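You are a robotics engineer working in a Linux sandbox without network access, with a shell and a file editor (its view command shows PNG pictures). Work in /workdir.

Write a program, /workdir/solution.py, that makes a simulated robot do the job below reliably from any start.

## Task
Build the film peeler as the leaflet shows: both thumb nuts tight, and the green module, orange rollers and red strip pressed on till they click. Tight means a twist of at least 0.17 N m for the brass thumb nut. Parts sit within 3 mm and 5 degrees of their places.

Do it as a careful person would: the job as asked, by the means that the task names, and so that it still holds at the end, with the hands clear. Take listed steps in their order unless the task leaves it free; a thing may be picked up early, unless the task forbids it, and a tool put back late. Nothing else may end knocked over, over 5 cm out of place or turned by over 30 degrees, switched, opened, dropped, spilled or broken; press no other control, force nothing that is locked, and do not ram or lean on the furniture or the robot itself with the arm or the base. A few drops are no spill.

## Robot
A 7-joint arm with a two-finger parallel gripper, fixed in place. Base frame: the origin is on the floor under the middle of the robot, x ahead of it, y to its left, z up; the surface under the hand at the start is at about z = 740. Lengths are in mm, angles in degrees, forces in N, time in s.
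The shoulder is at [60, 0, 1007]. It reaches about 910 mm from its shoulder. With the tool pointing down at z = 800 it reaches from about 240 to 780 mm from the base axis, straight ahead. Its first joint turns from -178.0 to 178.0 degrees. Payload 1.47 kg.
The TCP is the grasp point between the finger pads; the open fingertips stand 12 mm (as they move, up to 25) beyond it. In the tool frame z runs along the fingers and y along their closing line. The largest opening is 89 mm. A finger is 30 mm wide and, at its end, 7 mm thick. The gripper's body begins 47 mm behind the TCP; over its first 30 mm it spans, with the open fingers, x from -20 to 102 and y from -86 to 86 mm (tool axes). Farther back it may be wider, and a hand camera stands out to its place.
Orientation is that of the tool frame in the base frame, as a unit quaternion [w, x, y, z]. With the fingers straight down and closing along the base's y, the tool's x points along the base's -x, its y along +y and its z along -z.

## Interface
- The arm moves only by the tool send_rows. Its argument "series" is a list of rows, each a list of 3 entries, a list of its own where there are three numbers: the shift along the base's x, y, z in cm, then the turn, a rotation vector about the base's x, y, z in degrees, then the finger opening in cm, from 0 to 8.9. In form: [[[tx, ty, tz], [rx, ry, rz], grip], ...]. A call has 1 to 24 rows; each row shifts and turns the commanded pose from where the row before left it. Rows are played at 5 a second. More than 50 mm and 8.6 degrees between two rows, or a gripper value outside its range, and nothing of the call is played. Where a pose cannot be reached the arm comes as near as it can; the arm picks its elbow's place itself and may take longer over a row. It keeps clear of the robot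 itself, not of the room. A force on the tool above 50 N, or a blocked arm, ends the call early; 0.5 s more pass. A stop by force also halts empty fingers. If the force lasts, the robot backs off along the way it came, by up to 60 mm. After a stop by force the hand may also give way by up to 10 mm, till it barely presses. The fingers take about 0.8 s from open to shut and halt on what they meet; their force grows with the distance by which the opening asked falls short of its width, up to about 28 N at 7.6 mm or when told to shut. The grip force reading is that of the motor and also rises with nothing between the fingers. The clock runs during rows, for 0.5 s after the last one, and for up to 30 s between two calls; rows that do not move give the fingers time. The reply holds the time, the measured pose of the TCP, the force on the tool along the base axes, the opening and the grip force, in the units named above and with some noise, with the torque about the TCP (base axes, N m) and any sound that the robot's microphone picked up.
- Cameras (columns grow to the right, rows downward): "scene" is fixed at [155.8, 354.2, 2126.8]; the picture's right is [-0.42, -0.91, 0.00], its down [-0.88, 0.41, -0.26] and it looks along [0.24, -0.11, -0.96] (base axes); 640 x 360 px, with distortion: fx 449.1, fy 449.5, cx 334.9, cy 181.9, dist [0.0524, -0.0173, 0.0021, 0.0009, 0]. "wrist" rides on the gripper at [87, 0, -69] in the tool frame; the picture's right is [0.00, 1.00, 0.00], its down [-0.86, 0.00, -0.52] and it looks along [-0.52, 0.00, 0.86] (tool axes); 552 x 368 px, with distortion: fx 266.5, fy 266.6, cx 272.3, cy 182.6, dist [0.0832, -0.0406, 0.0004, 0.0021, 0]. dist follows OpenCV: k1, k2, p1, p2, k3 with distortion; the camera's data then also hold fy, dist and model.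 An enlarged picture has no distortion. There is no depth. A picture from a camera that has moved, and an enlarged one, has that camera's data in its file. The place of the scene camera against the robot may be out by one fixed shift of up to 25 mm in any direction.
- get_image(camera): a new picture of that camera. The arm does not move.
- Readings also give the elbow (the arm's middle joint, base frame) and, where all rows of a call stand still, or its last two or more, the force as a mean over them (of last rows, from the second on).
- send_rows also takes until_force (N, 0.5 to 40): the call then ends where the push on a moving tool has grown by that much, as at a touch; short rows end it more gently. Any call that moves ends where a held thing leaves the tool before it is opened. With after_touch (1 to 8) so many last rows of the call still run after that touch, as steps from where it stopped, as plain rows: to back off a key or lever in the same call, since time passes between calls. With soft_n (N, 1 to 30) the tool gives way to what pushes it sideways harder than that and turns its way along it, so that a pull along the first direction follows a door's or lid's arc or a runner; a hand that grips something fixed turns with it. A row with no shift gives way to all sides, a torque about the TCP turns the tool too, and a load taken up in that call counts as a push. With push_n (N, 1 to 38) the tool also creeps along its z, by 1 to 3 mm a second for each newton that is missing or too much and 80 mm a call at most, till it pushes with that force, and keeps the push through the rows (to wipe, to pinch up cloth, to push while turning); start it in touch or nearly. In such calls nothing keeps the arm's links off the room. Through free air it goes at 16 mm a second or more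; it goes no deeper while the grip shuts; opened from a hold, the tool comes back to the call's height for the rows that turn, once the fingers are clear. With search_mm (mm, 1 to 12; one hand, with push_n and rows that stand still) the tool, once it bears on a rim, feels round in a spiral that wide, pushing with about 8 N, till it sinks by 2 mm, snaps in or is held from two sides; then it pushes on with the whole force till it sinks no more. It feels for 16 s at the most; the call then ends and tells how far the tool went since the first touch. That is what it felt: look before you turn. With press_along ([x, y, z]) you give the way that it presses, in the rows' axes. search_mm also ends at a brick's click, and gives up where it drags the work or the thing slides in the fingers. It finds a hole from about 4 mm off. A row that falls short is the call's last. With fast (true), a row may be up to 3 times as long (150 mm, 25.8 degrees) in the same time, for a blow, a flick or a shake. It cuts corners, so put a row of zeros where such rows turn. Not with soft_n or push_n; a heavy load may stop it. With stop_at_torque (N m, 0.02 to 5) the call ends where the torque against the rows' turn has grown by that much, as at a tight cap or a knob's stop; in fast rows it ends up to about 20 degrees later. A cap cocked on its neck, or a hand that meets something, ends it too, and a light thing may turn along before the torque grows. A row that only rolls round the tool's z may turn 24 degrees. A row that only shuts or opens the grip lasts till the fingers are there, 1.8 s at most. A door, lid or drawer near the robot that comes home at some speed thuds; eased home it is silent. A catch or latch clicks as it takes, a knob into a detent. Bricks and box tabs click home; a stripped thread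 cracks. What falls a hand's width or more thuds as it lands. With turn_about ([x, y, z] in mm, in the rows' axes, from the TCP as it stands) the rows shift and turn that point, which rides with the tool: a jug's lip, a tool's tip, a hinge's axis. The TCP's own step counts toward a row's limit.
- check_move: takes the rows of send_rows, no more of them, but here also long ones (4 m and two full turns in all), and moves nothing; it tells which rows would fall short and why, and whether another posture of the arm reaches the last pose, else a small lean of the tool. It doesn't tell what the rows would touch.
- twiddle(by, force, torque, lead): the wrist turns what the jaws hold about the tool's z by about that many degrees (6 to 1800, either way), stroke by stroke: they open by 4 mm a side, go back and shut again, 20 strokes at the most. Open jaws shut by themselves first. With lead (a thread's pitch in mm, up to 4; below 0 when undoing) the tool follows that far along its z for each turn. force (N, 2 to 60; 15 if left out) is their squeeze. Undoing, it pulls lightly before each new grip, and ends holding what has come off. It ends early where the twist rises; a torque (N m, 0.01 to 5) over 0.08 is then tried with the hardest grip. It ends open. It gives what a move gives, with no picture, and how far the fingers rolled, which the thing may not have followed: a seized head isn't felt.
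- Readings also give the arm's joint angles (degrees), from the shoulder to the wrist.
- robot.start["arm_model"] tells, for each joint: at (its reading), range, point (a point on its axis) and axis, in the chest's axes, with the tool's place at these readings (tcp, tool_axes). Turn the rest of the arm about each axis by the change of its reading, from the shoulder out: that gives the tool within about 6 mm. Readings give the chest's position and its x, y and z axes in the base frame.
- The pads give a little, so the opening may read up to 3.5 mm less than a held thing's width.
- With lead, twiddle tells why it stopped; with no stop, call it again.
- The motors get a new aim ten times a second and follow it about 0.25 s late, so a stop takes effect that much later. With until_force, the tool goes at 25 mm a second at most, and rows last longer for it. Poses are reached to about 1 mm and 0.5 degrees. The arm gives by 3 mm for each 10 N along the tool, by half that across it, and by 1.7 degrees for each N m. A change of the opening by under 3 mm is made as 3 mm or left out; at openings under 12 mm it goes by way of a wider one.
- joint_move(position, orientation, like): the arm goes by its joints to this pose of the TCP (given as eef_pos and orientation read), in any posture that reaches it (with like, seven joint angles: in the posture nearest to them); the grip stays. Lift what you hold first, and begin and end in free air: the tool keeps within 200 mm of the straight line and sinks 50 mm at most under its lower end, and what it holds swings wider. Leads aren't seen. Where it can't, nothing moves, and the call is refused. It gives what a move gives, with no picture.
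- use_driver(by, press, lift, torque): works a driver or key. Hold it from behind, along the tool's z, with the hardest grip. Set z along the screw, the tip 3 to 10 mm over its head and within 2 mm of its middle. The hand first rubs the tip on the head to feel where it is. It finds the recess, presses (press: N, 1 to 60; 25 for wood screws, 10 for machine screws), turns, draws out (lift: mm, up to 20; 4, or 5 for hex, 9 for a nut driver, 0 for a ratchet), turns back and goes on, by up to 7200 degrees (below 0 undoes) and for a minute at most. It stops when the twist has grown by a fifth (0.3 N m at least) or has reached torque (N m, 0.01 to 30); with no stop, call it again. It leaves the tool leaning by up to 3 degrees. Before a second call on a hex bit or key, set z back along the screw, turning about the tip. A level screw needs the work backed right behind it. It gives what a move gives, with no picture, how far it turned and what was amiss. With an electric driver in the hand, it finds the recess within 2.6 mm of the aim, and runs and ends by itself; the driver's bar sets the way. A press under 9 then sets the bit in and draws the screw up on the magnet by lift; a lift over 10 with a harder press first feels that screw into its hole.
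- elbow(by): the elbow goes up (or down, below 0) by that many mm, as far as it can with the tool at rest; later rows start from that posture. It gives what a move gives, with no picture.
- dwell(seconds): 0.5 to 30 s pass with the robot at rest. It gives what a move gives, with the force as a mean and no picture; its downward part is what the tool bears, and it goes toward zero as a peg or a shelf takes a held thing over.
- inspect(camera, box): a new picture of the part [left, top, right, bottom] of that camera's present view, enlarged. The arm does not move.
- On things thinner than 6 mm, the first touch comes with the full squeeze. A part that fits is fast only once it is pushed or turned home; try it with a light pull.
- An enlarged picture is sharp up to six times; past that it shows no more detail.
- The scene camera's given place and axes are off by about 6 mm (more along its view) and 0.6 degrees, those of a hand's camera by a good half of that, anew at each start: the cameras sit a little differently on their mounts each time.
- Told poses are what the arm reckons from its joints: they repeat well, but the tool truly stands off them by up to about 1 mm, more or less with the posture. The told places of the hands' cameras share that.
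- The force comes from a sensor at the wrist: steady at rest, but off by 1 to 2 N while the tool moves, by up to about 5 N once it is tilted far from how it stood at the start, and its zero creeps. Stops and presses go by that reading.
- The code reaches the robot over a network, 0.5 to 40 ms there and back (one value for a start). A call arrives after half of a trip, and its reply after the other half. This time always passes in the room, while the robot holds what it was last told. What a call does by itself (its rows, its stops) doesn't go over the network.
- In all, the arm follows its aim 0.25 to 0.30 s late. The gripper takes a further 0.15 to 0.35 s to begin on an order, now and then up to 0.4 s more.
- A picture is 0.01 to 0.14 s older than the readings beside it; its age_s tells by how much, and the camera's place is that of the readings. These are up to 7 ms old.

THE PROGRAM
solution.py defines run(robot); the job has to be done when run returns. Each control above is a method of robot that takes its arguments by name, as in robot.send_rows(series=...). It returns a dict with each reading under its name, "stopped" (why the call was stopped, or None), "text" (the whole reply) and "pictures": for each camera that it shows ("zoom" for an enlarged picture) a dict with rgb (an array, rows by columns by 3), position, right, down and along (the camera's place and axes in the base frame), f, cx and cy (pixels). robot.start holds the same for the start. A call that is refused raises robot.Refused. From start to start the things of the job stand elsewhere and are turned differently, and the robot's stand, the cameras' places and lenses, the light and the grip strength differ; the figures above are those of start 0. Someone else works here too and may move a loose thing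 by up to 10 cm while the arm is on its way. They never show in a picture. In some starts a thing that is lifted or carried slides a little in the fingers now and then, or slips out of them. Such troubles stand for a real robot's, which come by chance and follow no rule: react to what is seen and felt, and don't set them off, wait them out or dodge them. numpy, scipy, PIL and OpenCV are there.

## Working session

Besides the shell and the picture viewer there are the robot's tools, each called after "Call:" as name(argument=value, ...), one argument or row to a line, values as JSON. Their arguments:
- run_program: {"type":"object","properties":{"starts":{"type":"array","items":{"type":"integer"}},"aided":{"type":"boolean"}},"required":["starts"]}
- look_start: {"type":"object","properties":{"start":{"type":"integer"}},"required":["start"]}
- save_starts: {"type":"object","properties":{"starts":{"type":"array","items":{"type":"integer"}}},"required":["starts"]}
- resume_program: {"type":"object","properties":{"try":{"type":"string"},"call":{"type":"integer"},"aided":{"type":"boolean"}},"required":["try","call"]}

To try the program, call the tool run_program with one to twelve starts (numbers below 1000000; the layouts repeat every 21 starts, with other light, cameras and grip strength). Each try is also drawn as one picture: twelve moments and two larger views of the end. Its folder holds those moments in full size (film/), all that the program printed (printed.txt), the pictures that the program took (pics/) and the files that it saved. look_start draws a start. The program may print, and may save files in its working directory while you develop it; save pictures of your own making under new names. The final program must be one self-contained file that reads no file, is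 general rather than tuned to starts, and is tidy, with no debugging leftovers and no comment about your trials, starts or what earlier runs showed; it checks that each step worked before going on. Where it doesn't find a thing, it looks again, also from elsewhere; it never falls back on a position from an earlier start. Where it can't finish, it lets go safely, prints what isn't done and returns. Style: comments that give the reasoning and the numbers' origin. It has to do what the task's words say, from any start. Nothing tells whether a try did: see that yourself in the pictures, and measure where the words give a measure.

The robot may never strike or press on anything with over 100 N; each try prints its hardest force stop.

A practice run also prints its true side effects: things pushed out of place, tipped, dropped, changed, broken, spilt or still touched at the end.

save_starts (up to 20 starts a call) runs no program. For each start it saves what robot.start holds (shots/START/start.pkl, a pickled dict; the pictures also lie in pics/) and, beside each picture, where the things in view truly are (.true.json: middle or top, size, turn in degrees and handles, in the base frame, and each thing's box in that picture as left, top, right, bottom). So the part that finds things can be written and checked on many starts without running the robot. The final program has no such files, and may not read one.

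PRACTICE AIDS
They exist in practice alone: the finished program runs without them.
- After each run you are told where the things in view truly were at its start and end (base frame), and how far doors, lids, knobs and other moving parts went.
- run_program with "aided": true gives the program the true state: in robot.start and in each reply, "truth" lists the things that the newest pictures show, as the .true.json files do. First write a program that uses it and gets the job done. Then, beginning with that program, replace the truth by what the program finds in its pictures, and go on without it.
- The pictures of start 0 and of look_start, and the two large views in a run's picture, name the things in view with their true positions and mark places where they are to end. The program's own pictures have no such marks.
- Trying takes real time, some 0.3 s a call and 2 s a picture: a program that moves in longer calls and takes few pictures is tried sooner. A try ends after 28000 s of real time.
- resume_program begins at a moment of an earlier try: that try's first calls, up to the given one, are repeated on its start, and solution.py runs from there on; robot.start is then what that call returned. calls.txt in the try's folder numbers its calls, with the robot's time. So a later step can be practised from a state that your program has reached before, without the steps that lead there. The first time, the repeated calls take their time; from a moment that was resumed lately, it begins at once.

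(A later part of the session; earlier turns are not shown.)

```bash
cd /workdir && cat src/a_geom.py src/b_parts.py src/c_hand.py
```

```text
import itertools
import re
from contextlib import suppress
from dataclasses import dataclass, replace
from functools import cached_property, lru_cache

import cv2
import numpy as np
from scipy.ndimage import maximum_filter1d
from scipy.optimize import least_squares
from scipy.spatial.transform import Rotation


# ---------------------------------------------------------------------------
# Poses are 4 x 4 matrices; lengths are in mm, angles in degrees.
# ---------------------------------------------------------------------------

def pose(at=(0, 0, 0), rot=None):
    matrix = np.eye(4)
    matrix[:3, 3] = at
    if rot is not None:
        matrix[:3, :3] = rot
    return matrix


def spin(vector):
    """Rotation matrix of a rotation vector in degrees."""
    return cv2.Rodrigues(np.radians(np.asarray(vector, float)))[0]


def turn_of(rot):
    """Rotation vector, in degrees, of a rotation matrix."""
    return Rotation.from_matrix(rot).as_rotvec(degrees=True)


def flat(x, y, z, yaw=0.0):
    return pose((x, y, z), spin((0, 0, yaw)))


def nudge(six):
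    """Pose of a shift and a rotation vector."""
    return pose(six[:3], spin(six[3:]))


def inv(matrix):
    rot = matrix[:3, :3].T
    return pose(-rot @ matrix[:3, 3], rot)


def apply(matrix, points):
    return np.asarray(points, float) @ matrix[:3, :3].T + matrix[:3, 3]


def yaw_of(matrix):
    return np.degrees(np.arctan2(matrix[1, 0], matrix[0, 0]))


def lean_of(matrix):
    """Angle between a pose's z and the z of the frame that it is given in."""
    return np.degrees(np.arccos(np.clip(matrix[2, 2], -1, 1)))


def angle_between(one, other):
    """The turn that leads from one pose to the other."""
    cosine = ((one[:3, :3] * other[:3, :3]).sum() - 1) / 2
    return np.degrees(np.arccos(np.clip(cosine, -1, 1)))


def apart(one, other):
    return norm(one[:3, 3] - other[:3, 3])


def wrap(angle, period=360.0):
    return (angle + period / 2) % period - period / 2


def norm(vector):
    return float(np.linalg.norm(vector))


def unit(vector):
    return vector / max(norm(vector), 1e-9)


# ---------------------------------------------------------------------------
# Shapes: convex solids (what hides and what collides) and edges (what is seen).
# ---------------------------------------------------------------------------

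def rectangle(x, y, width, depth):
    return np.array([[-1, -1], [1, -1], [1, 1], [-1, 1]]) * [width / 2, depth / 2] + [x, y]


def polygon(x, y, radius, sides):
    angles = (np.arange(sides) + 0.5) * 2 * np.pi / sides
    return np.c_[np.cos(angles), np.sin(angles)] * radius + [x, y]


# Directions spread evenly over the sphere, about 15 degrees apart (a Fibonacci spiral).
DIRECTIONS = np.array([spin((0, 0, 137.508 * i)) @ (np.sqrt(1 - z * z), 0, z)
                       for i, z in enumerate(np.linspace(-0.995, 0.995, 200))])


class Solid:
    """A convex outline (counter-clockwise) drawn up from z0 to z1."""

    def __init__(self, outline, z0, z1, colour):
        outline = np.asarray(outline, float)
        self.colour = colour
        self.corners = np.vstack([np.c_[outline, np.full(len(outline), z)] for z in (z0, z1)])
        sides = np.roll(outline, -1, 0) - outline
        outward = np.c_[sides[:, 1], -sides[:, 0]] / np.linalg.norm(sides, axis=1)[:, None]
        self.normals = np.vstack([np.c_[outward, np.zeros(len(outline))], [0, 0, -1], [0, 0, 1]])
        self.offsets = np.r_[(outward * outline).sum(1), -z0, z1]

    def wire(self, step):
        """Points along all edges."""
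        low, high = np.split(self.corners, 2)
        ends = zip(np.vstack([low, high, low]),
                   np.vstack([np.roll(low, 1, 0), np.roll(high, 1, 0), high]))
        return np.vstack([np.linspace(a, b, int(norm(b - a) / step) + 1, endpoint=False)
                          for a, b in ends])

    def gap(self, points):
        """Roughly the points' distances from the solid; below 0 inside."""
        return (points @ self.normals.T - self.offsets).max(1)

    def hides(self, points, eye, margin):
        """Which sight lines from the points to the eye cross the solid, grown by margin."""
        start = points @ self.normals.T - (self.offsets + margin)
        rate = (eye - points) @ self.normals.T
        cut = -start / np.where(np.abs(rate) < 1e-9, 1e-9, rate)
        enter = np.where(rate <= -1e-9, cut, 0).max(1)
        leave = np.where(rate > -1e-9, cut, 1).min(1)
        return enter < leave


class Shape:
    """Solids and edges of one thing; z = 0 is the face that it stands on."""

    def __init__(self, step=2.0):
        self.step = step
        self.solids, self.shafts = [], []
        self.points, self.tangents = np.zeros((0, 3)), np.zeros((0, 3))

    def _add(self, points, tangents):
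        self.points = np.vstack([self.points, points])
        self.tangents = np.vstack([self.tangents, np.broadcast_to(tangents, points.shape)])

    def line(self, a, b, trim=1.0):
        """A straight edge, less trim at both ends, where corners are rounded or blurred."""
        a, b = np.asarray(a, float), np.asarray(b, float)
        length = norm(b - a)
        count = max(1, int((length - 2 * trim) / self.step + 0.63))
        along = trim + (np.arange(count) + 0.5) / count * (length - 2 * trim)
        self._add(a + along[:, None] * (b - a) / length, (b - a) / length)

    def rim(self, outline, z, trim=1.0):
        for a, b in zip(outline, np.roll(outline, -1, 0)):
            self.line([*a, z], [*b, z], trim)

    def circle(self, x, y, radius, *heights):
        count = 12 if radius < 3.7 else 24
        spokes = polygon(0, 0, 1, count)
        for z in heights:
            self._add(np.c_[spokes * radius + [x, y], np.full(count, z)],
                      np.c_[-spokes[:, 1], spokes[:, 0], np.zeros(count)])

    def block(self, outline, z0, z1, colour, rims=(), uprights=False, trim=1.0):
        self.solids.append(Solid(outline, z0, z1, colour))
        for z in rims:
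            self.rim(outline, z, trim)
        if uprights:
            for corner in outline:
                self.line([*corner, z0], [*corner, z1])

    def drum(self, x, y, radius, z0, z1, colour, rims=(), flanks=True):
        self.solids.append(Solid(polygon(x, y, radius, 12), z0, z1, colour))
        self.circle(x, y, radius, *rims)
        if flanks:
            self.shafts.append((x, y, radius, z0, z1))

    def edges(self, eye):
        """Points and tangents of all edges, with the drums' flanks as seen from eye."""
        points, tangents = [self.points], [self.tangents]
        for x, y, radius, z0, z1 in self.shafts:
            distance = norm(eye[:2] - [x, y])
            if distance < 3 * radius:
                continue
            count = max(1, int((z1 - z0) / self.step - 0.37))
            heights = z0 + 1 + (np.arange(count) + 0.5) / count * (z1 - z0 - 2)
            for side in (-1, 1):
                angle = np.arctan2(eye[1] - y, eye[0] - x) + side * np.arccos(radius / distance)
                foot = [x + radius * np.cos(angle), y + radius * np.sin(angle)]
                points.append(np.c_[np.tile(foot, (count, 1)), heights])
                tangents.append(np.tile([0.0, 0.0, 1.0], (count, 1)))
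        return np.vstack(points), np.vstack(tangents)

    def hides(self, points, eye, margin):
        hidden = np.zeros(len(points), bool)
        for solid in self.solids:
            hidden |= solid.hides(points, eye, margin)
        return hidden

    def gap(self, points):
        return min((solid.gap(points).min() for solid in self.solids if len(points)),
                   default=np.inf)

    @cached_property
    def corners(self):
        return np.vstack([solid.corners for solid in self.solids])

    @cached_property
    def wire(self):
        return np.vstack([solid.wire(2 * self.step) for solid in self.solids])

    @cached_property
    def filling(self):
        """Some 40 points spread through the solids, mostly near their faces."""
        random = np.random.default_rng(0)
        volumes = np.array([np.ptp(solid.corners, axis=0).prod() for solid in self.solids])
        chosen = [self.solids[i].corners for i in random.choice(len(volumes), 40, p=volumes / volumes.sum())]
        return np.array([random.dirichlet(np.full(len(c), 1.2 / len(c))) @ c for c in chosen])

    @cached_property
    def aspects(self):
        """For each of DIRECTIONS, 80 edge points that show from there, and their tangents."""
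        table = []
        for eye in 300 * DIRECTIONS:
            points, tangents = self.edges(eye)
            seen = np.flatnonzero(~self.hides(points, eye, -0.3))
            seen = seen[np.linspace(0, len(seen) - 1, 80).astype(int)]
            table.append((points[seen], tangents[seen]))
        return np.array(table).swapaxes(0, 1)

    @cached_property
    def bounds(self):
        return self.corners.min(0), self.corners.max(0)

    @cached_property
    def size(self):
        return self.bounds[1] - self.bounds[0]


def lowest(bodies):
    """A body is a shape and its pose."""
    return min(apply(place, shape.corners)[:, 2].min() for shape, place in bodies)


def distance(a, b, limit=20.0):
    """The gap between two bodies, as far as it is under limit."""
    gaps = [limit]
    for (one, place), (other, frame) in ((a, b), (b, a)):
        points = apply(inv(frame) @ place, one.wire)
        low, high = other.bounds
        gaps.append(other.gap(points[((points > low - limit) & (points < high + limit)).all(1)]))
    return min(gaps)


# ---------------------------------------------------------------------------
# The peeler. Its frame lies in the middle of the base plate's top, with x from
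# lane 1 to lane 4 and y towards the plug. Every part is described in the axes
# that it has once fitted. Sizes were measured in enlarged pictures.
# ---------------------------------------------------------------------------

PLATE = 16.0                                    # the plate's top above the table
LANES = 36.7 * np.array([-1.5, -0.5, 0.5, 1.5])
POST_Y, PIN_TOP, POST_TOP = 5.55, 56.7, 28.0
STUDS, STUD_Y, STUD_TOP = (-90.0, 90.0), -36.9, 43.7
PLUG_Y, PLUG_TOP = 43.05, 7.0
FRAME_Y, FRAME_TOP = -26.6, 12.0
SHAFT_Y, SHAFT_TOP = 8.0, 34.0


def base_shape():
    shape = Shape(3.0)
    shape.block(rectangle(0, 0, 210, 116), -PLATE, -1, "pale")
    shape.rim(rectangle(0, 0, 211.5, 117.45), -1.15, trim=3)        # the edge is rounded
    for x in LANES:
        shape.drum(x, POST_Y, 8.2, 0, POST_TOP - 8, None, flanks=False)
        shape.drum(x, POST_Y, 7.55, POST_TOP - 8, POST_TOP, None, rims=[POST_TOP], flanks=False)
        shape.drum(x, POST_Y, 2.9, POST_TOP, PIN_TOP - 1.5, None)
    for x in STUDS:
        shape.drum(x, STUD_Y, 2.95, 0, STUD_TOP - 1.5, None)
        shape.circle(np.sign(x) * 96.15, 49.1, 2.9, -0.5)
    plug = np.array([[-15.95, -4.6], [15.95, -4.6], [19.7, 4.6], [-19.7, 4.6]]) + [0, PLUG_Y]
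    shape.block(plug, 0, PLUG_TOP, "black", rims=[PLUG_TOP])
    return shape


def module_shape():
    shape = Shape()
    shape.block(rectangle(0, 0, 49.6, 21.65), 0, 12, "black", rims=[1.5])
    shape.block(rectangle(0, 0, 49.5, 24.35), 12, 14, "green", rims=[14], trim=2)
    shape.block(rectangle(-2.5, 0, 12.9, 10.4), 14, 16, "black", rims=[16])
    shape.drum(14.8, 0, 5.95, 14, 18.75, "brass", rims=[18.75], flanks=False)
    shape.drum(14.8, 0, 5.25, 18.75, 20, "brass", rims=[20], flanks=False)
    shape.drum(-16.8, 2, 3.95, 14, 19.6, None, rims=[19.6], flanks=False)
    return shape


def frame_shape():
    shape = Shape(2.5)
    sides = [-100.6, *(x + side * 9.7 for x in LANES for side in (-1, 1)), 100.6]
    for left, right in zip(sides[::2], sides[1::2]):
        shape.block(rectangle((left + right) / 2, 0, right - left, 43.3), 0, FRAME_TOP, "black")
    for y in (-19.15, 19.15):
        shape.block(rectangle(0, y, 201.2, 5), 0, FRAME_TOP, "black")
    for z in (0.5, FRAME_TOP):
        shape.rim(rectangle(0, 0, 201.2, 43.3), z, trim=4)
        for x in LANES:
            shape.rim(rectangle(x, 0, 19.4, 33.3), z, trim=2)
    for x in (-89.4, 89.4):
        shape.drum(x, -9.5, 8.8, FRAME_TOP, 24, "black", rims=[24])
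        shape.circle(x, -9.5, 3.7, 0, 24)
    return shape


def servo_shape():
    shape = Shape()
    outline = rectangle(0, 0, 17.9, 31.1)
    shape.block(outline, 0, 4.5, "black", rims=[0, 4.5])
    shape.block(outline, 4.5, 23.95, "blue", rims=[23.95], uprights=True)
    for x in (-9, 9):                                               # the labels
        corners = np.c_[np.full(4, x), rectangle(0, 11.6, 24, 10)]
        for a, b in zip(corners, np.roll(corners, -1, 0)):
            shape.line(a, b)
    shape.drum(0, SHAFT_Y, 6.95, 23.95, 27.3, "blue", rims=[27.3])
    shape.drum(0, SHAFT_Y, 2.7, 27.3, SHAFT_TOP, "brass", rims=[SHAFT_TOP])
    return shape


def bar_shape():
    shape = Shape(2.5)
    shape.block(rectangle(0, 0, 197, 13.6), 0, 8, "steel", rims=[0, 8], trim=2)
    for x in (-89.5, 89.5):
        shape.circle(x, 0, 3.7, 0, 8)
    return shape


def nut_shape():
    shape = Shape()
    shape.drum(0, 0, 7.2, 0, 5.1, "brass", rims=[0.3])
    shape.drum(0, 0, 12.2, 5.1, 14, "brass", rims=[5.1, 14])
    shape.circle(0, 0, 3.2, 14)
    shape.circle(0, 0, 3.5, 0)
    return shape


def pinch_shape():
    shape = Shape()
    shape.drum(0, 0, 10, 0, 2, "pale", rims=[0], flanks=False)
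    shape.drum(0, 0, 12.9, 2, 11.25, "black", rims=[2, 11.25])
    shape.drum(0, 0, 10, 11.25, 12.1, "pale", rims=[12.1], flanks=False)
    shape.drum(0, 0, 7.5, 12.1, 21, "pale", rims=[21])
    shape.circle(0, 0, 3.3, 0, 21)
    return shape


def drive_shape():
    shape = Shape()
    shape.drum(0, 0, 10.4, 0, 12.2, "orange", rims=[0.4, 12.2])
    shape.drum(0, 0, 6.95, 12.2, 19.8, "orange", rims=[19.8])
    shape.drum(0, 0, 6.05, 19.8, 21, "orange", rims=[21], flanks=False)
    shape.circle(0, 0, 3.1, 0)
    return shape


def strip_shape():
    shape = Shape(2.5)
    shape.block(rectangle(0, 0, 132.4, 13.9), 0, 10, "red", rims=[0, 10], trim=2)
    for x in LANES:
        shape.circle(x, 0, 3.65, 0)
    return shape


X, Y, Z = np.eye(3)


@dataclass(eq=False)
class Hold:
    """Two opposite faces to grip a part by, in the part's axes."""
    width: float
    at: tuple                   # a point midway between them
    axis: np.ndarray            # the closing line
    slack: float = 5.0          # room left beside each pad when open


@dataclass(eq=False)
class Kind:
    name: str
    shape: Shape
    colour: str                 # the colour that it is found by
    period: float               # it looks the same after this turn; 0 if it is round
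    seats: tuple = ()           # where it belongs on the peeler
    mouth: float = 0.0          # its underside's height where it first meets its pin or pocket
    hold: Hold = None           # for fitting it, from straight above, with the fingertips at "at"
    spares: tuple = ()          # for fetching it from an awkward place or turning it upright
    clicks: bool = False


def along(width, z, axis, end):
    """Holds across a long part, from its middle to either end."""
    return [Hold(width, (x, 0, z), axis) for x in np.linspace(-end, end, 7)]


BASE = Kind("base", base_shape(), "pale", 360)
MODULE = Kind(
    "green module", module_shape(), "green", 360, [(0, PLUG_Y + 0.8, 0)], PLUG_TOP,
    Hold(49.6, (0, 0, 4), X), [Hold(49.6, (0, 0, 9), X), Hold(24.3, (0, 0, 11), Y)], clicks=True)
# Across its width the frame cannot be fitted, as a finger would land on the posts;
# so the fingers go into the two middle pockets and take the web between them.
FRAME = Kind(
    "frame", frame_shape(), "black", 360, [(0, FRAME_Y, 0)], STUD_TOP,
    Hold(17.3, (0, 0, 2.5), X, slack=3),
    along(43.3, 6, Y, 84) + [Hold(17.3, (x, 0, 8), X, slack=3) for x in (0, -36.7, 36.7)])
# The tips stay above the frame, and the shaft faces the camera.
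SERVO = Kind(
    "servo", servo_shape(), "blue", 360, [(x, FRAME_Y, 0) for x in LANES], FRAME_TOP,
    Hold(17.9, (0, 0, 13.5), X, slack=3.5), [Hold(17.9, (0, 0, 13), X), Hold(31.1, (0, 0, 13), Y)])
BAR = Kind(
    "clamp bar", bar_shape(), "steel", 180, [(0, STUD_Y, 24)], STUD_TOP,
    Hold(13.6, (0, 0, 1.5), Y, slack=3), along(13.6, 4, Y, 84) + along(8, 4, Z, 84))
NUT = Kind(
    "thumb nut", nut_shape(), "brass", 0, [(x, STUD_Y, 32) for x in STUDS], STUD_TOP,
    Hold(24.4, (0, 0, 4), X), [Hold(24.4, (0, 0, 9), X), Hold(14, (0, 0, 7), Z)])
# The rollers are fitted by their hubs, since the fingers find no room between their rims.
PINCH = Kind(
    "pinch roller", pinch_shape(), "black", 0, [(x, POST_Y, POST_TOP) for x in LANES], PIN_TOP,
    Hold(15, (0, 0, 13.6), X, slack=3.5),
    [Hold(25.8, (0, 0, 7), X), Hold(15, (0, 0, 17.5), X), Hold(21, (0, 0, 10.5), Z)])
# Held 3.5 mm off centre, so that the pads' back edges clear the pinch roller.
DRIVE = Kind(
    "orange roller", drive_shape(), "orange", 0,
    [(x, FRAME_Y + SHAFT_Y, 28.8) for x in LANES], SHAFT_TOP,
    Hold(13.9, (0, -3.5, 13.6), X, slack=3.5),
    [Hold(20.8, (0, 0, 7), X), Hold(13.9, (0, 0, 17.5), X), Hold(21, (0, 0, 10.5), Z)], clicks=True)
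STRIP = Kind(
    "red strip", strip_shape(), "red", 180, [(0, POST_Y, 50)], PIN_TOP,
    Hold(13.9, (0, 0, 2.5), Y, slack=3.5), along(13.9, 5, Y, 60) + along(10, 5, Z, 60), clicks=True)
LEAFLET_ORDER = (MODULE, FRAME, SERVO, BAR, NUT, PINCH, DRIVE, STRIP)


@dataclass(eq=False)
class Thing:
    kind: Kind
    pose: np.ndarray
    score: float = 1.0          # how well the pictures bear it out, 0 to 1
    edges: int = 1              # how many edge points that rests on
    all_round: bool = False     # whether it was seen from several sides

    @property
    def evidence(self):
        """Of two attitudes with one outline, the one that also explains the holes has more."""
        return self.score + 0.45 * np.log(self.edges)

    @property
    def body(self):
        return self.kind.shape, self.pose

    @property
    def corners(self):
        return apply(self.pose, self.kind.shape.corners)

    @property
    def middle(self):
        return apply(self.pose, np.mean(self.kind.shape.bounds, axis=0))


def resting_face(kind, down):
    """The face that a part falls on when let go with down (in its own axes) pointing down:
    the one through which the plumb line from its middle leaves it."""
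    axes = (X, Y, Z) if kind.period else (unit(down * [1, 1, 0] + 1e-6 * X), Z)
    face = max(axes, key=lambda axis: abs(axis @ down) / norm(axis * kind.shape.size))
    return face * np.sign(face @ down)


def settled(thing):
    """The thing, turned about its middle till it lies on a face."""
    down, middle = -thing.pose[2, :3], np.mean(thing.kind.shape.bounds, axis=0)
    face = resting_face(thing.kind, down)
    turn = unit(np.cross(face, down)) * np.degrees(np.arccos(min(1, face @ down)))
    if thing.kind is BAR and face[2] > 0:       # it is the same either way up
        return settled(replace(thing, pose=thing.pose @ pose(2 * middle, spin(180 * X))))
    return replace(thing, pose=thing.pose @ pose(middle, spin(turn)) @ pose(-middle))


# ---------------------------------------------------------------------------
# The hand, in the tool's axes, as measured in pictures of it.
# ---------------------------------------------------------------------------

WIDEST = 89.0
PAD = 15.0                                      # half a finger's width
DOWN = np.diag([1.0, -1.0, -1.0])               # fingers down, the camera on the +x side
MOUNT = pose((86.6, 0, -68), np.array(          # the wrist camera's nominal place
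    [[0, 1, 0], [-0.8561, 0, -0.5168], [-0.5168, 0, 0.8561]]).T)


def fingertip(gap):
    """How far the tips stand beyond the TCP: they swing on 55 mm links, from 12 to 25 mm."""
    return np.sqrt(55 ** 2 - (gap / 2 - 9) ** 2) - 30.04


def attitude(heading, tilt=0.0):
    """The tool pointing down, its x along heading, then tipped so that it points that way."""
    return spin((0, 0, heading)) @ spin((0, -tilt, 0)) @ DOWN


def heading_of(tool):
    """Read from the closing line, which tilting leaves level."""
    return np.degrees(np.arctan2(tool[0, 1], -tool[1, 1]))


@lru_cache(maxsize=None)
def finger_shape(gap):
    shape, tip = Shape(), fingertip(gap)
    # Pad, its backing, the knuckle and two steps of the link: width, y from the pad's face, z.
    for width, inner, outer, top, bottom in ((2 * PAD, 0, 7, 38, 0), (18, 0, 14, 38, 7),
                                             (30, 0, 22, 70, 36), (16, 0, 37, 60, 46),
                                             (16, 0, 52, 100, 57)):
        for side in (-1, 1):
            middle = side * (gap / 2 + (inner + outer) / 2)
            shape.block(rectangle(0, middle, width, outer - inner), tip - top, tip - bottom, None)
    return shape


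@lru_cache(maxsize=None)
def hand_shape(gap):
    shape = Shape(2.5)
    shape.solids += finger_shape(gap).solids
    shape.block(rectangle(0, 0, 54, 104), -100, -47, None)      # body
    shape.block(rectangle(0, 0, 80, 110), -190, -100, None)     # body and flange
    shape.block(rectangle(-43, 0, 28, 50), -121, -82, None)     # the box at its back
    shape.block(rectangle(92, 0, 40, 30), -102, -64, None)      # camera
    shape.block(rectangle(55, 0, 50, 12), -130, -85, None)      # camera stalk
    return shape
```

```bash
cd /workdir && cat src/d_vision.py
```

```text
# ---------------------------------------------------------------------------
# Pictures: colours find a thing, its edges tell where exactly it is.
# ---------------------------------------------------------------------------

COLOURS = ("table", "pale", "black", "blue", "green", "red", "orange", "brass", "steel", None)
LYING = (10, 10, 0, 0, 0, 20)           # the spread for fitting a thing that can only slide and turn


def square(size):
    return np.ones((int(size) | 1, int(size) | 1), np.uint8)


def grow(mask, pixels):
    return cv2.dilate(mask.astype(np.uint8), square(2 * pixels + 1)) > 0


def shrink(mask, pixels):
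    return ~grow(~mask, pixels)


class Picture:
    """A picture of the wrist camera; error is how the camera truly sits off its told place."""

    def __init__(self, data, error, gap):
        self.rgb = np.asarray(data["rgb"])
        self.size = np.array(self.rgb.shape[1::-1])
        axes = np.c_[data["right"], data["down"], data["along"]]
        self.told = pose(data["position"], Rotation.from_matrix(axes).as_matrix())
        self.error = error
        self.tool = self.told @ inv(MOUNT)
        self.fingers = finger_shape(round(gap))
        self.focus = np.array([data["f"], data.get("fy", data["f"])])
        self.centre = np.array([data["cx"], data["cy"]])
        self.dist = np.asarray(data.get("dist", np.zeros(5)), float)
        self.colours = {}

    @property
    def camera(self):
        return self.told @ self.error

    @property
    def eye(self):
        return self.camera[:3, 3]

    def project(self, seen):
        """Pixels of points in the camera's axes; what is far out of view stays out."""
        x, y = np.moveaxis(seen[..., :2] / np.maximum(seen[..., 2:], 1.0), -1, 0)
        if self.dist.any():
            k1, k2, p1, p2, _ = self.dist
            r2 = np.minimum(x * x + y * y, 1.8)
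            radial = 1 + k1 * r2 + k2 * r2 * r2
            x, y = (x * radial + 2 * p1 * x * y + p2 * (r2 + 2 * x * x),
                    y * radial + 2 * p2 * x * y + p1 * (r2 + 2 * y * y))
        return np.clip(np.stack([x, y], -1) * self.focus + self.centre, -4000, 4000)

    def pixels(self, points):
        return self.project(apply(inv(self.camera), points))

    def shows(self, pixels, border=0):
        return ((pixels >= border) & (pixels <= self.size - 1 - border)).all(1)

    def scale(self, point):
        """Pixels per mm at a point."""
        return self.focus[0] / max(apply(inv(self.camera), point)[2], 1.0)

    def onto(self, pixels, z):
        """Where the sight lines through pixels meet the level z."""
        lens = np.diag([*self.focus, 1.0])
        lens[:2, 2] = self.centre
        ideal = cv2.undistortPoints(np.asarray(pixels, float)[:, None], lens, self.dist)[:, 0]
        rays = np.c_[ideal, np.ones(len(ideal))] @ self.camera[:3, :3].T
        return self.eye + rays * ((z - self.eye[2]) / np.minimum(rays[:, 2], -0.05))[:, None]

    def paint(self, *bodies):
        """What bodies on a bare table would look like, as indices into COLOURS."""
        canvas = np.zeros(self.rgb.shape[:2], np.uint8)
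        solids = [(apply(place, solid.corners), COLOURS.index(solid.colour))
                  for shape, place in bodies for solid in shape.solids]
        for corners, colour in sorted(solids, key=lambda solid: solid[0][:, 2].mean()):
            hull = cv2.convexHull((self.pixels(corners) * 8).round().astype(np.int32))
            cv2.fillConvexPoly(canvas, hull, colour, shift=3)
        return canvas

    @cached_property
    def open_view(self):
        """The pixels that the fingers do not cover."""
        return ~grow(self.paint((self.fingers, self.tool)) > 0, 5)

    @cached_property
    def contrast(self):
        """The square root evens out the grain between dark and bright areas."""
        return cv2.GaussianBlur(np.sqrt(self.rgb.astype(np.float32) + 4) * 16, (0, 0), 0.7)

    def tones(self):
        """Redness, blueness and brightness as logarithms, so that shade changes only the last."""
        log = np.log(cv2.GaussianBlur(self.rgb.astype(np.float32), (0, 0), 0.8) + 8)
        return log[..., 0] - log[..., 1], log[..., 2] - log[..., 1], log.mean(2)

    def table_tint(self):
        """The bluish table fills most of a picture taken from above; it is the white reference."""
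        red, blue, _ = (tone[self.open_view] for tone in self.tones())
        bluer = blue - red / 2 > np.percentile(blue - red / 2, 50)
        return np.median(red[bluer]), np.median(blue[bluer])

    def sort_colours(self, tint, level):
        """Masks by colour; the limits lie between the tones that the parts show."""
        red, blue, light = self.tones()
        red, blue = red - tint[0], blue - tint[1]
        cool = cv2.GaussianBlur(blue - red / 2, (0, 0), 1.0)
        strong = np.maximum(np.abs(red), np.abs(blue)) > 0.2
        plain = (np.abs(cool) < 0.036) & (np.abs(red) < 0.07) & self.open_view
        scale = self.focus[0] / (self.eye[2] - level)
        smooth = cv2.medianBlur(light, 5)
        usual = np.percentile(light[plain], 60) if plain.any() else light.max()
        # Shade is soft and wide; black things are dark against their own surroundings.
        around = cv2.morphologyEx(np.minimum(smooth, usual), cv2.MORPH_CLOSE, square(90 * scale))
        dark = light - np.maximum(around, usual - 0.5) < -0.38
        gleam = light - cv2.morphologyEx(smooth, cv2.MORPH_OPEN, square(30 * scale)) > 0.3
        table = plain & ~dark
        grey = ~strong & ~dark & ((cool < -0.036) | gleam)
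        wide = cv2.morphologyEx((~table).astype(np.uint8), cv2.MORPH_OPEN, square(32 * scale))
        masks = {
            "table": table,
            "black": dark & ~strong,
            "pale": grey,
            "steel": grey & (wide == 0),
            "blue": blue - red > 0.16,
            "green": (red < -0.12) & (blue < -0.05),
            "red": (red > 0.35) & (blue > -0.38 * red),
            "orange": (red > 0.2) & (blue <= -0.38 * red) & (blue > -2.3 * red),
            "brass": (blue < -0.3) & (blue <= -2.3 * red) & (red > -0.1),
        }
        self.colours = {name: mask & self.open_view for name, mask in masks.items()}

    def find_edges(self, pixels, normals, span):
        """How far along each normal the best edge within span lies, and how strong it is."""
        steps = np.arange(-span - 1.5, span + 1.51, 0.5)
        tangents = normals[:, ::-1] * [-1, 1]
        line = pixels[:, None] + normals[:, None] * steps[None, :, None]
        profile = np.mean([cv2.remap(self.contrast, (line + side * tangents[:, None]).astype(
            np.float32), None, cv2.INTER_CUBIC, borderMode=cv2.BORDER_REPLICATE)
            for side in (-1.2, 0, 1.2)], axis=0)
        slope = np.linalg.norm(profile[:, 2:] - profile[:, :-2], axis=2)
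        before, here, after = slope[:, :-2], slope[:, 1:-1], slope[:, 2:]
        peaks = here * ((here >= after) & (here > before))
        steps = steps[2:-2]
        best = np.arange(len(pixels)), (peaks * np.exp(-(steps / span) ** 2)).argmax(1)
        bend = np.minimum(before[best] - 2 * here[best] + after[best], -1e-3)
        between = np.clip(0.25 * (before[best] - after[best]) / bend, -0.25, 0.25)
        return steps[best[1]] + between, peaks[best]

    def grain(self, blur):
        """For each pixel the way that the edges run there, as a doubled angle; short if faint."""
        soft = cv2.GaussianBlur(self.contrast, (0, 0), blur)
        dx, dy = (cv2.Sobel(soft, cv2.CV_32F, *order) * blur / 4.8 for order in ((1, 0), (0, 1)))
        energy = (dx * dx + dy * dy).sum(2) + 5.0 ** 2
        return np.dstack([(dx * dx - dy * dy).sum(2), 2 * (dx * dy).sum(2)]) / energy[..., None]


def sample(image, pixels):
    return cv2.remap(image, pixels.astype(np.float32), None, cv2.INTER_LINEAR)


def agreement(grain, pixels, normals):
    """For each row of pixels, the share that lies on edges with these normals."""
    x, y = np.moveaxis(normals, -1, 0)
    wanted = np.stack([x * x - y * y, 2 * x * y], -1) / (x * x + y * y + 1e-9)[..., None]
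    return np.maximum((sample(grain, pixels) * wanted).sum(2), 0).mean(1)


def visible_edges(picture, thing, others):
    """The thing's edge points in view: in its own axes, as pixels, and their normals there."""
    shape, camera = thing.kind.shape, inv(picture.camera) @ thing.pose
    eye = inv(camera)[:3, 3]
    points, tangents = shape.edges(eye)
    pixels = picture.project(apply(camera, points))
    along = picture.project(apply(camera, points + 0.1 * tangents)) - pixels
    length = np.linalg.norm(along, axis=1) + 1e-9
    seen = picture.shows(pixels, 4) & (length > 0.02 * picture.scale(thing.pose[:3, 3]))
    seen[seen] = ~shape.hides(points[seen], eye, -0.3)
    for screen, place in [(picture.fingers, picture.tool)] + [other.body for other in others]:
        relative = inv(place) @ thing.pose
        seen[seen] = ~screen.hides(apply(relative, points[seen]), apply(relative, eye), 0.3)
    return points[seen], pixels[seen], (along[:, ::-1] * [1, -1] / length[:, None])[seen]


def slide_onto_edges(picture, thing, reach, others):
    """The thing shifted sideways, by up to reach, to where its outline matches best."""
    points, pixels, normals = visible_edges(picture, thing, others)
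    if len(points) < 8:
        return thing
    middle = apply(thing.pose, points.mean(0))
    scale = picture.scale(middle)
    some = slice(None, None, len(points) // 200 + 1)
    step = max(1.0, scale * max(0.35, reach / 20))
    count = int(np.ceil(reach * scale / step))
    shifts = step * np.array(list(itertools.product(range(-count, count + 1), repeat=2)))
    shift = shifts[agreement(picture.grain(0.6 * step), pixels[some] + shifts[:, None],
                             normals[some]).argmax()]
    moved = picture.onto(picture.pixels(middle[None]) + shift, middle[2])[0] - middle
    return Thing(thing.kind, pose(moved) @ thing.pose)


def fit(pictures, thing, spread, reach, others=()):
    """Lays the thing's edges on those in the pictures.

    spread tells how far it may well be off along and about each level axis and the upright
    (0: not at all), reach how far off its edges are looked for. The score is the share of its
    visible edges that the pictures show where they should be.
    """
    spread = np.array(spread, float)
    free, pivot = np.flatnonzero(spread), flat(*thing.pose[:3, 3], yaw_of(thing.pose))
    start, six = inv(pivot) @ thing.pose, np.zeros(6)
    if reach > 1.5 and len(pictures) == 1:
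        slid = slide_onto_edges(pictures[0], thing, reach, others)
        six[:2] = (inv(pivot) @ slid.pose)[:2, 3] * (spread[:2] > 0)
    score = 0.0
    for span in (0.6 * reach, 0.4 * reach, 1.2, 0.8, 0.5, 0.4):
        thing, matches, count = Thing(thing.kind, pivot @ nudge(six) @ start), [], 0
        for picture in pictures:
            points, pixels, normals = visible_edges(picture, thing, others)
            count += len(points)
            if len(points):
                scale = picture.scale(apply(thing.pose, points.mean(0)))
                width = max(1.5, min(span, reach) * scale)
                offsets, strength = picture.find_edges(pixels, normals, width)
                good = strength > 4
                # An edge is good to 0.25 pixels, the shapes to 0.1 mm.
                noise = np.hypot(0.25, 0.1 * scale) / np.minimum(1, strength[good] / 20)
                matches.append((picture, points[good], normals[good], noise, width,
                                (pixels + normals * offsets[:, None])[good]))
        if sum(len(match[1]) for match in matches) < 8:
            return Thing(thing.kind, thing.pose, 0.0)

        def misses(six):
            place = pivot @ nudge(six) @ start
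            return np.concatenate([((picture.pixels(apply(place, points)) - found) * normals).sum(1)
                                   for picture, points, normals, _, _, found in matches])

        noise = np.concatenate([match[3] for match in matches])
        width = np.concatenate([np.full(len(match[1]), match[4]) for match in matches])
        miss = misses(six)
        slopes = np.array([(misses(six + 1e-3 * np.eye(6)[i]) - miss) * 1e3 for i in free]).T
        for _ in range(4):
            # Neighbouring points err together, so all count as some 30 separate ones.
            weight = min(1, 30 / len(miss)) / noise ** 2 / (1 + (miss / (0.35 * width)) ** 2)
            prior = 1 / spread[free] ** 2
            change = -np.linalg.solve(slopes.T @ (slopes * weight[:, None]) + np.diag(prior),
                                      slopes.T @ (weight * miss) + prior * six[free])
            six[free] += change
            miss = miss + slopes @ change
        score = (np.abs(miss) < 0.55 * width).sum() / count
    return Thing(thing.kind, pivot @ nudge(six) @ start, score, count)


def likeness(picture, thing):
    """The share of the thing that is in view, and how well the colours in and round it match."""
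    painted, colours = picture.paint(thing.body), picture.colours
    whole = painted > 0
    if not whole.any():
        return 0.0, 0.0
    in_view = picture.shows(picture.pixels(thing.corners)).mean() * picture.open_view[whole].mean()
    hits = []
    for colour in {solid.colour for solid in thing.kind.shape.solids} - {None}:
        area = (painted == COLOURS.index(colour)) & picture.open_view
        if area.any():
            hits.append((area.sum() ** 0.5, grow(colours[colour], 1)[area].mean()))
    ring = grow(whole, 7) & ~grow(whole, 4) & picture.open_view
    if not hits or not ring.any():
        return in_view, 0.0
    weights, shares = zip(*hits)
    return in_view, np.average(shares, weights=weights) * min(1, colours["table"][ring].mean() / 0.6)


def guesses(picture, kind, level):
    """Poses worth trying, for each patch of the kind's colour that is of about its size."""
    length, width = np.sort(kind.shape.size[:2])[::-1]
    top = level + PLATE if kind is BASE else level + 0.6 * kind.shape.size[2]
    joined = cv2.morphologyEx(picture.colours[kind.colour].astype(np.uint8), cv2.MORPH_CLOSE,
                              square(3))
    for contour in cv2.findContours(joined, cv2.RETR_LIST, cv2.CHAIN_APPROX_NONE)[0]:
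        if len(contour) < 14 or cv2.contourArea(contour, oriented=True) > 0:
            continue
        spots = picture.onto(contour[:, 0], top)[:, :2].astype(np.float32)
        middle, sides, angle = cv2.minAreaRect(spots)
        angle += 90 * (sides[1] > sides[0])
        spare = 0.7 * kind.shape.size[2] + 8
        if not (0.6 * length < max(sides) < length + spare
                and 0.4 * width < min(sides) < width + spare):
            continue
        # A long thing may be partly hidden, so it is also laid against either end of the patch.
        missing = (length - max(sides)) / 2
        shifts = (0, -missing, missing) if length > 100 and abs(missing) > 4 else (0,)
        turns = np.arange(0, kind.period or 1, 180 if length > 40 else 30)
        z = level + PLATE if kind is BASE else level
        yield [flat(*middle, z, angle) @ flat(shift, 0, 0, turn)
               for shift in shifts for turn in turns]


def detect(picture, kind, level):
    """The things of a kind that stand on the table in a picture."""
    found = []
    for poses in guesses(picture, kind, level):
        if max(likeness(picture, Thing(kind, place))[1] for place in poses[:2] + poses[-2:]) < 0.3:
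            continue
        trials = []
        for place in poses:
            thing = fit([picture], Thing(kind, place), LYING, 8 if kind is BASE else 4)
            in_view, match = likeness(picture, thing)
            if in_view > 0.6 and match > 0.6 and thing.score > 0.35:
                trials.append(Thing(kind, thing.pose, in_view * (match + thing.score) / 2))
        found += sorted(trials, key=lambda thing: thing.score)[-1:]
    return found


def unexplained(picture, known):
    """For each colour, its pixels that the known things do not account for."""
    painted = picture.paint(*(thing.body for thing in known))
    painted[painted == COLOURS.index("steel")] = COLOURS.index("pale")
    anything = painted == COLOURS.index(None)
    return {colour: picture.colours[colour] & ~grow(
        anything | (painted == COLOURS.index("pale" if colour == "steel" else colour)), 2)
        for colour in COLOURS[1:-1]}


def likely_poses(pictures, zooms, kind, spot, known, level, hints):
    """Poses near spot, in any attitude, that fill the part's colour and lie along edges.

    A swarm of random poses climbs to ever better ones; each hilltop is returned once.
    """
    shape, middle, patches = kind.shape, np.mean(kind.shape.bounds, axis=0), []
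    for picture in pictures:
        new = unexplained(picture, known)
        own = shrink(grow(new[kind.colour], 8), 8)              # bridges labels and hubs
        # A point may be hidden behind something else, but it cannot lie before bare table.
        patch = np.max([0.3 * ~picture.colours["table"], 0.55 * np.any([*new.values()], 0), own], 0)
        patches.append(sum(cv2.GaussianBlur(patch, (0, 0), blur) for blur in (1, 7)) / 2)
    grains = [sum(zoom.grain(max(0.8, blur * zoom.scale(spot))) for blur in (0.3, 0.8)) / 2
              for zoom in zooms]

    def merit(turns, places):
        rots, total = turns.as_matrix().transpose(0, 2, 1), 0
        cloud = (shape.filling - middle) @ rots + places[:, None]
        for picture, patch, zoom, grain in zip(pictures, patches, zooms, grains):
            aspect = (turns.inv().apply(zoom.eye - places) @ DIRECTIONS.T).argmax(1)
            points, tangents = shape.aspects[:, aspect]
            points = (points - middle) @ rots + places[:, None]
            pixels = zoom.pixels(points)
            normals = (zoom.pixels(points + tangents @ rots) - pixels)[..., ::-1] * [1, -1]
            total += sample(patch, picture.pixels(cloud)).mean(1) + agreement(grain, pixels, normals)
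        return total / len(pictures) - 0.04 * np.maximum(0, level - cloud[..., 2].min(1))

    # Most things come to rest on a face, so every other pose starts on one and only turns on it.
    random, count = np.random.default_rng(0), 600
    quaternions, freedom = random.normal(size=(count, 4)), np.ones((count, 3))
    quaternions[::2] = np.resize(Rotation.create_group("O").as_quat(), (count // 2, 4))
    freedom[::2] = Z
    turns = Rotation.from_rotvec(random.uniform(-4, 4, (count, 1)) * Z) * Rotation.from_quat(quaternions)
    places = spot + random.normal(size=(count, 3)) * [5, 5, 10]
    merits = merit(turns, places)
    for step in np.geomspace(1, 0.06, 120):
        new_turns = Rotation.from_rotvec(random.normal(size=(count, 3)) * freedom * 0.35 * step) * turns
        new_places = places + random.normal(size=(count, 3)) * 6 * step
        new_merits = merit(new_turns, new_places)
        better = (new_merits > merits)[:, None]
        turns = Rotation.from_quat(np.where(better, new_turns.as_quat(), turns.as_quat()))
        places, merits = np.where(better, new_places, places), np.maximum(merits, new_merits)
    things = [Thing(kind, pose(places[i], turns[i].as_matrix()) @ pose(-middle), merits[i])
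              for i in np.argsort(-merits)[:count // 3]]
    for thing in half_turns(things[0]) + hints:
        score = merit(Rotation.from_matrix([thing.pose[:3, :3]]), thing.middle[None])[0]
        things.append(replace(thing, score=score))
    found = []
    for thing in sorted(things, key=lambda thing: -thing.score):
        if not any(alike(thing, other) for other in found):
            found.append(thing)
    return found


def alike(one, other, shift=8.0, turn=30.0):
    """Whether two readings of a part are the same within limits, given its symmetry."""
    relative, period = inv(one.pose) @ other.pose, one.kind.period
    return (norm(one.middle - other.middle) < shift and lean_of(relative) < turn
            and (not period or abs(wrap(yaw_of(relative), period)) < turn))


def half_turns(thing):
    """The other ways round in which the widest section of a part fills the same space."""
    kind, corners = thing.kind, thing.kind.shape.corners
    middle = Z * corners[corners[:, 0] > corners[:, 0].max() - 1, 2].mean()
    axes = (Z, X, Y) if kind.period == 360 else () if kind is BAR else (X,)
    return [replace(thing, pose=thing.pose @ pose(middle, spin(180 * axis)) @ pose(-middle))
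            for axis in axes]


def locate(pictures, zooms, kind, spot, known, level, hints):
    """A part that lies anyhow near spot, from pictures from several sides, or None."""
    near = [thing for thing in known if norm(thing.middle - spot) < 220]
    sight = unit(np.mean([unit(zoom.eye - spot) for zoom in zooms], axis=0))
    found = []
    for guess in likely_poses(pictures, zooms, kind, spot, known, level, hints)[:10]:
        thing = fit(zooms, guess, (3, 3, 3, 15, 15, 15), 4, near)
        thing = fit(zooms, thing, (3, 3, 3, 15, 15, 15), 2, near)
        # The views disagree by up to a millimetre, so each judges after a small shift of its own.
        thing.score = np.mean([fit([zoom], thing, np.ones(6), 1.5, near).score for zoom in zooms])
        # Lean and depth are the least sure, so a part that nearly lies on a face, or on the
        # table, is taken to do so; and that is likelier than that it leans on something.
        # Nor can it float.
        rest = settled(thing)
        lies_flat = np.abs(np.sort(rest.corners[:, 2]) - np.sort(thing.corners[:, 2])).max() < 2.5
        thing = rest if lies_flat else thing
        sunk = level - thing.corners[:, 2].min()
        if sunk > -3 or sunk > -9 and all(distance(thing.body, other.body) > 3 for other in near):
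            thing.pose = pose(sight * sunk / sight[2]) @ thing.pose
        pierces = any(other.kind.shape.gap(apply(inv(other.pose), thing.corners)) < -4
                      for other in near)
        merit = thing.evidence + guess.score / 2 + 0.12 * lies_flat - 0.2 * pierces
        note("   c", guess.middle - spot, round(lean_of(guess.pose)), round(guess.score, 2), "->", thing.middle - spot, round(lean_of(thing.pose)), round(thing.score, 2), thing.edges, round(merit, 2), lies_flat, pierces)
        if thing.score > 0.55 and sunk < 9 and not any(coincide(thing, other) for other in near):
            found.append((merit, replace(thing, all_round=True)))
    return max(found, key=lambda pair: pair[0])[1] if found else None


def coincide(thing, other):
    """Whether a reading is that of a known thing, or lies in one (a 3 mm pin may run through it)."""
    return (other.kind is thing.kind and norm(other.middle - thing.middle) < 8
            or other.kind.shape.gap(apply(inv(other.pose), thing.middle[None])) < -3.2)
```

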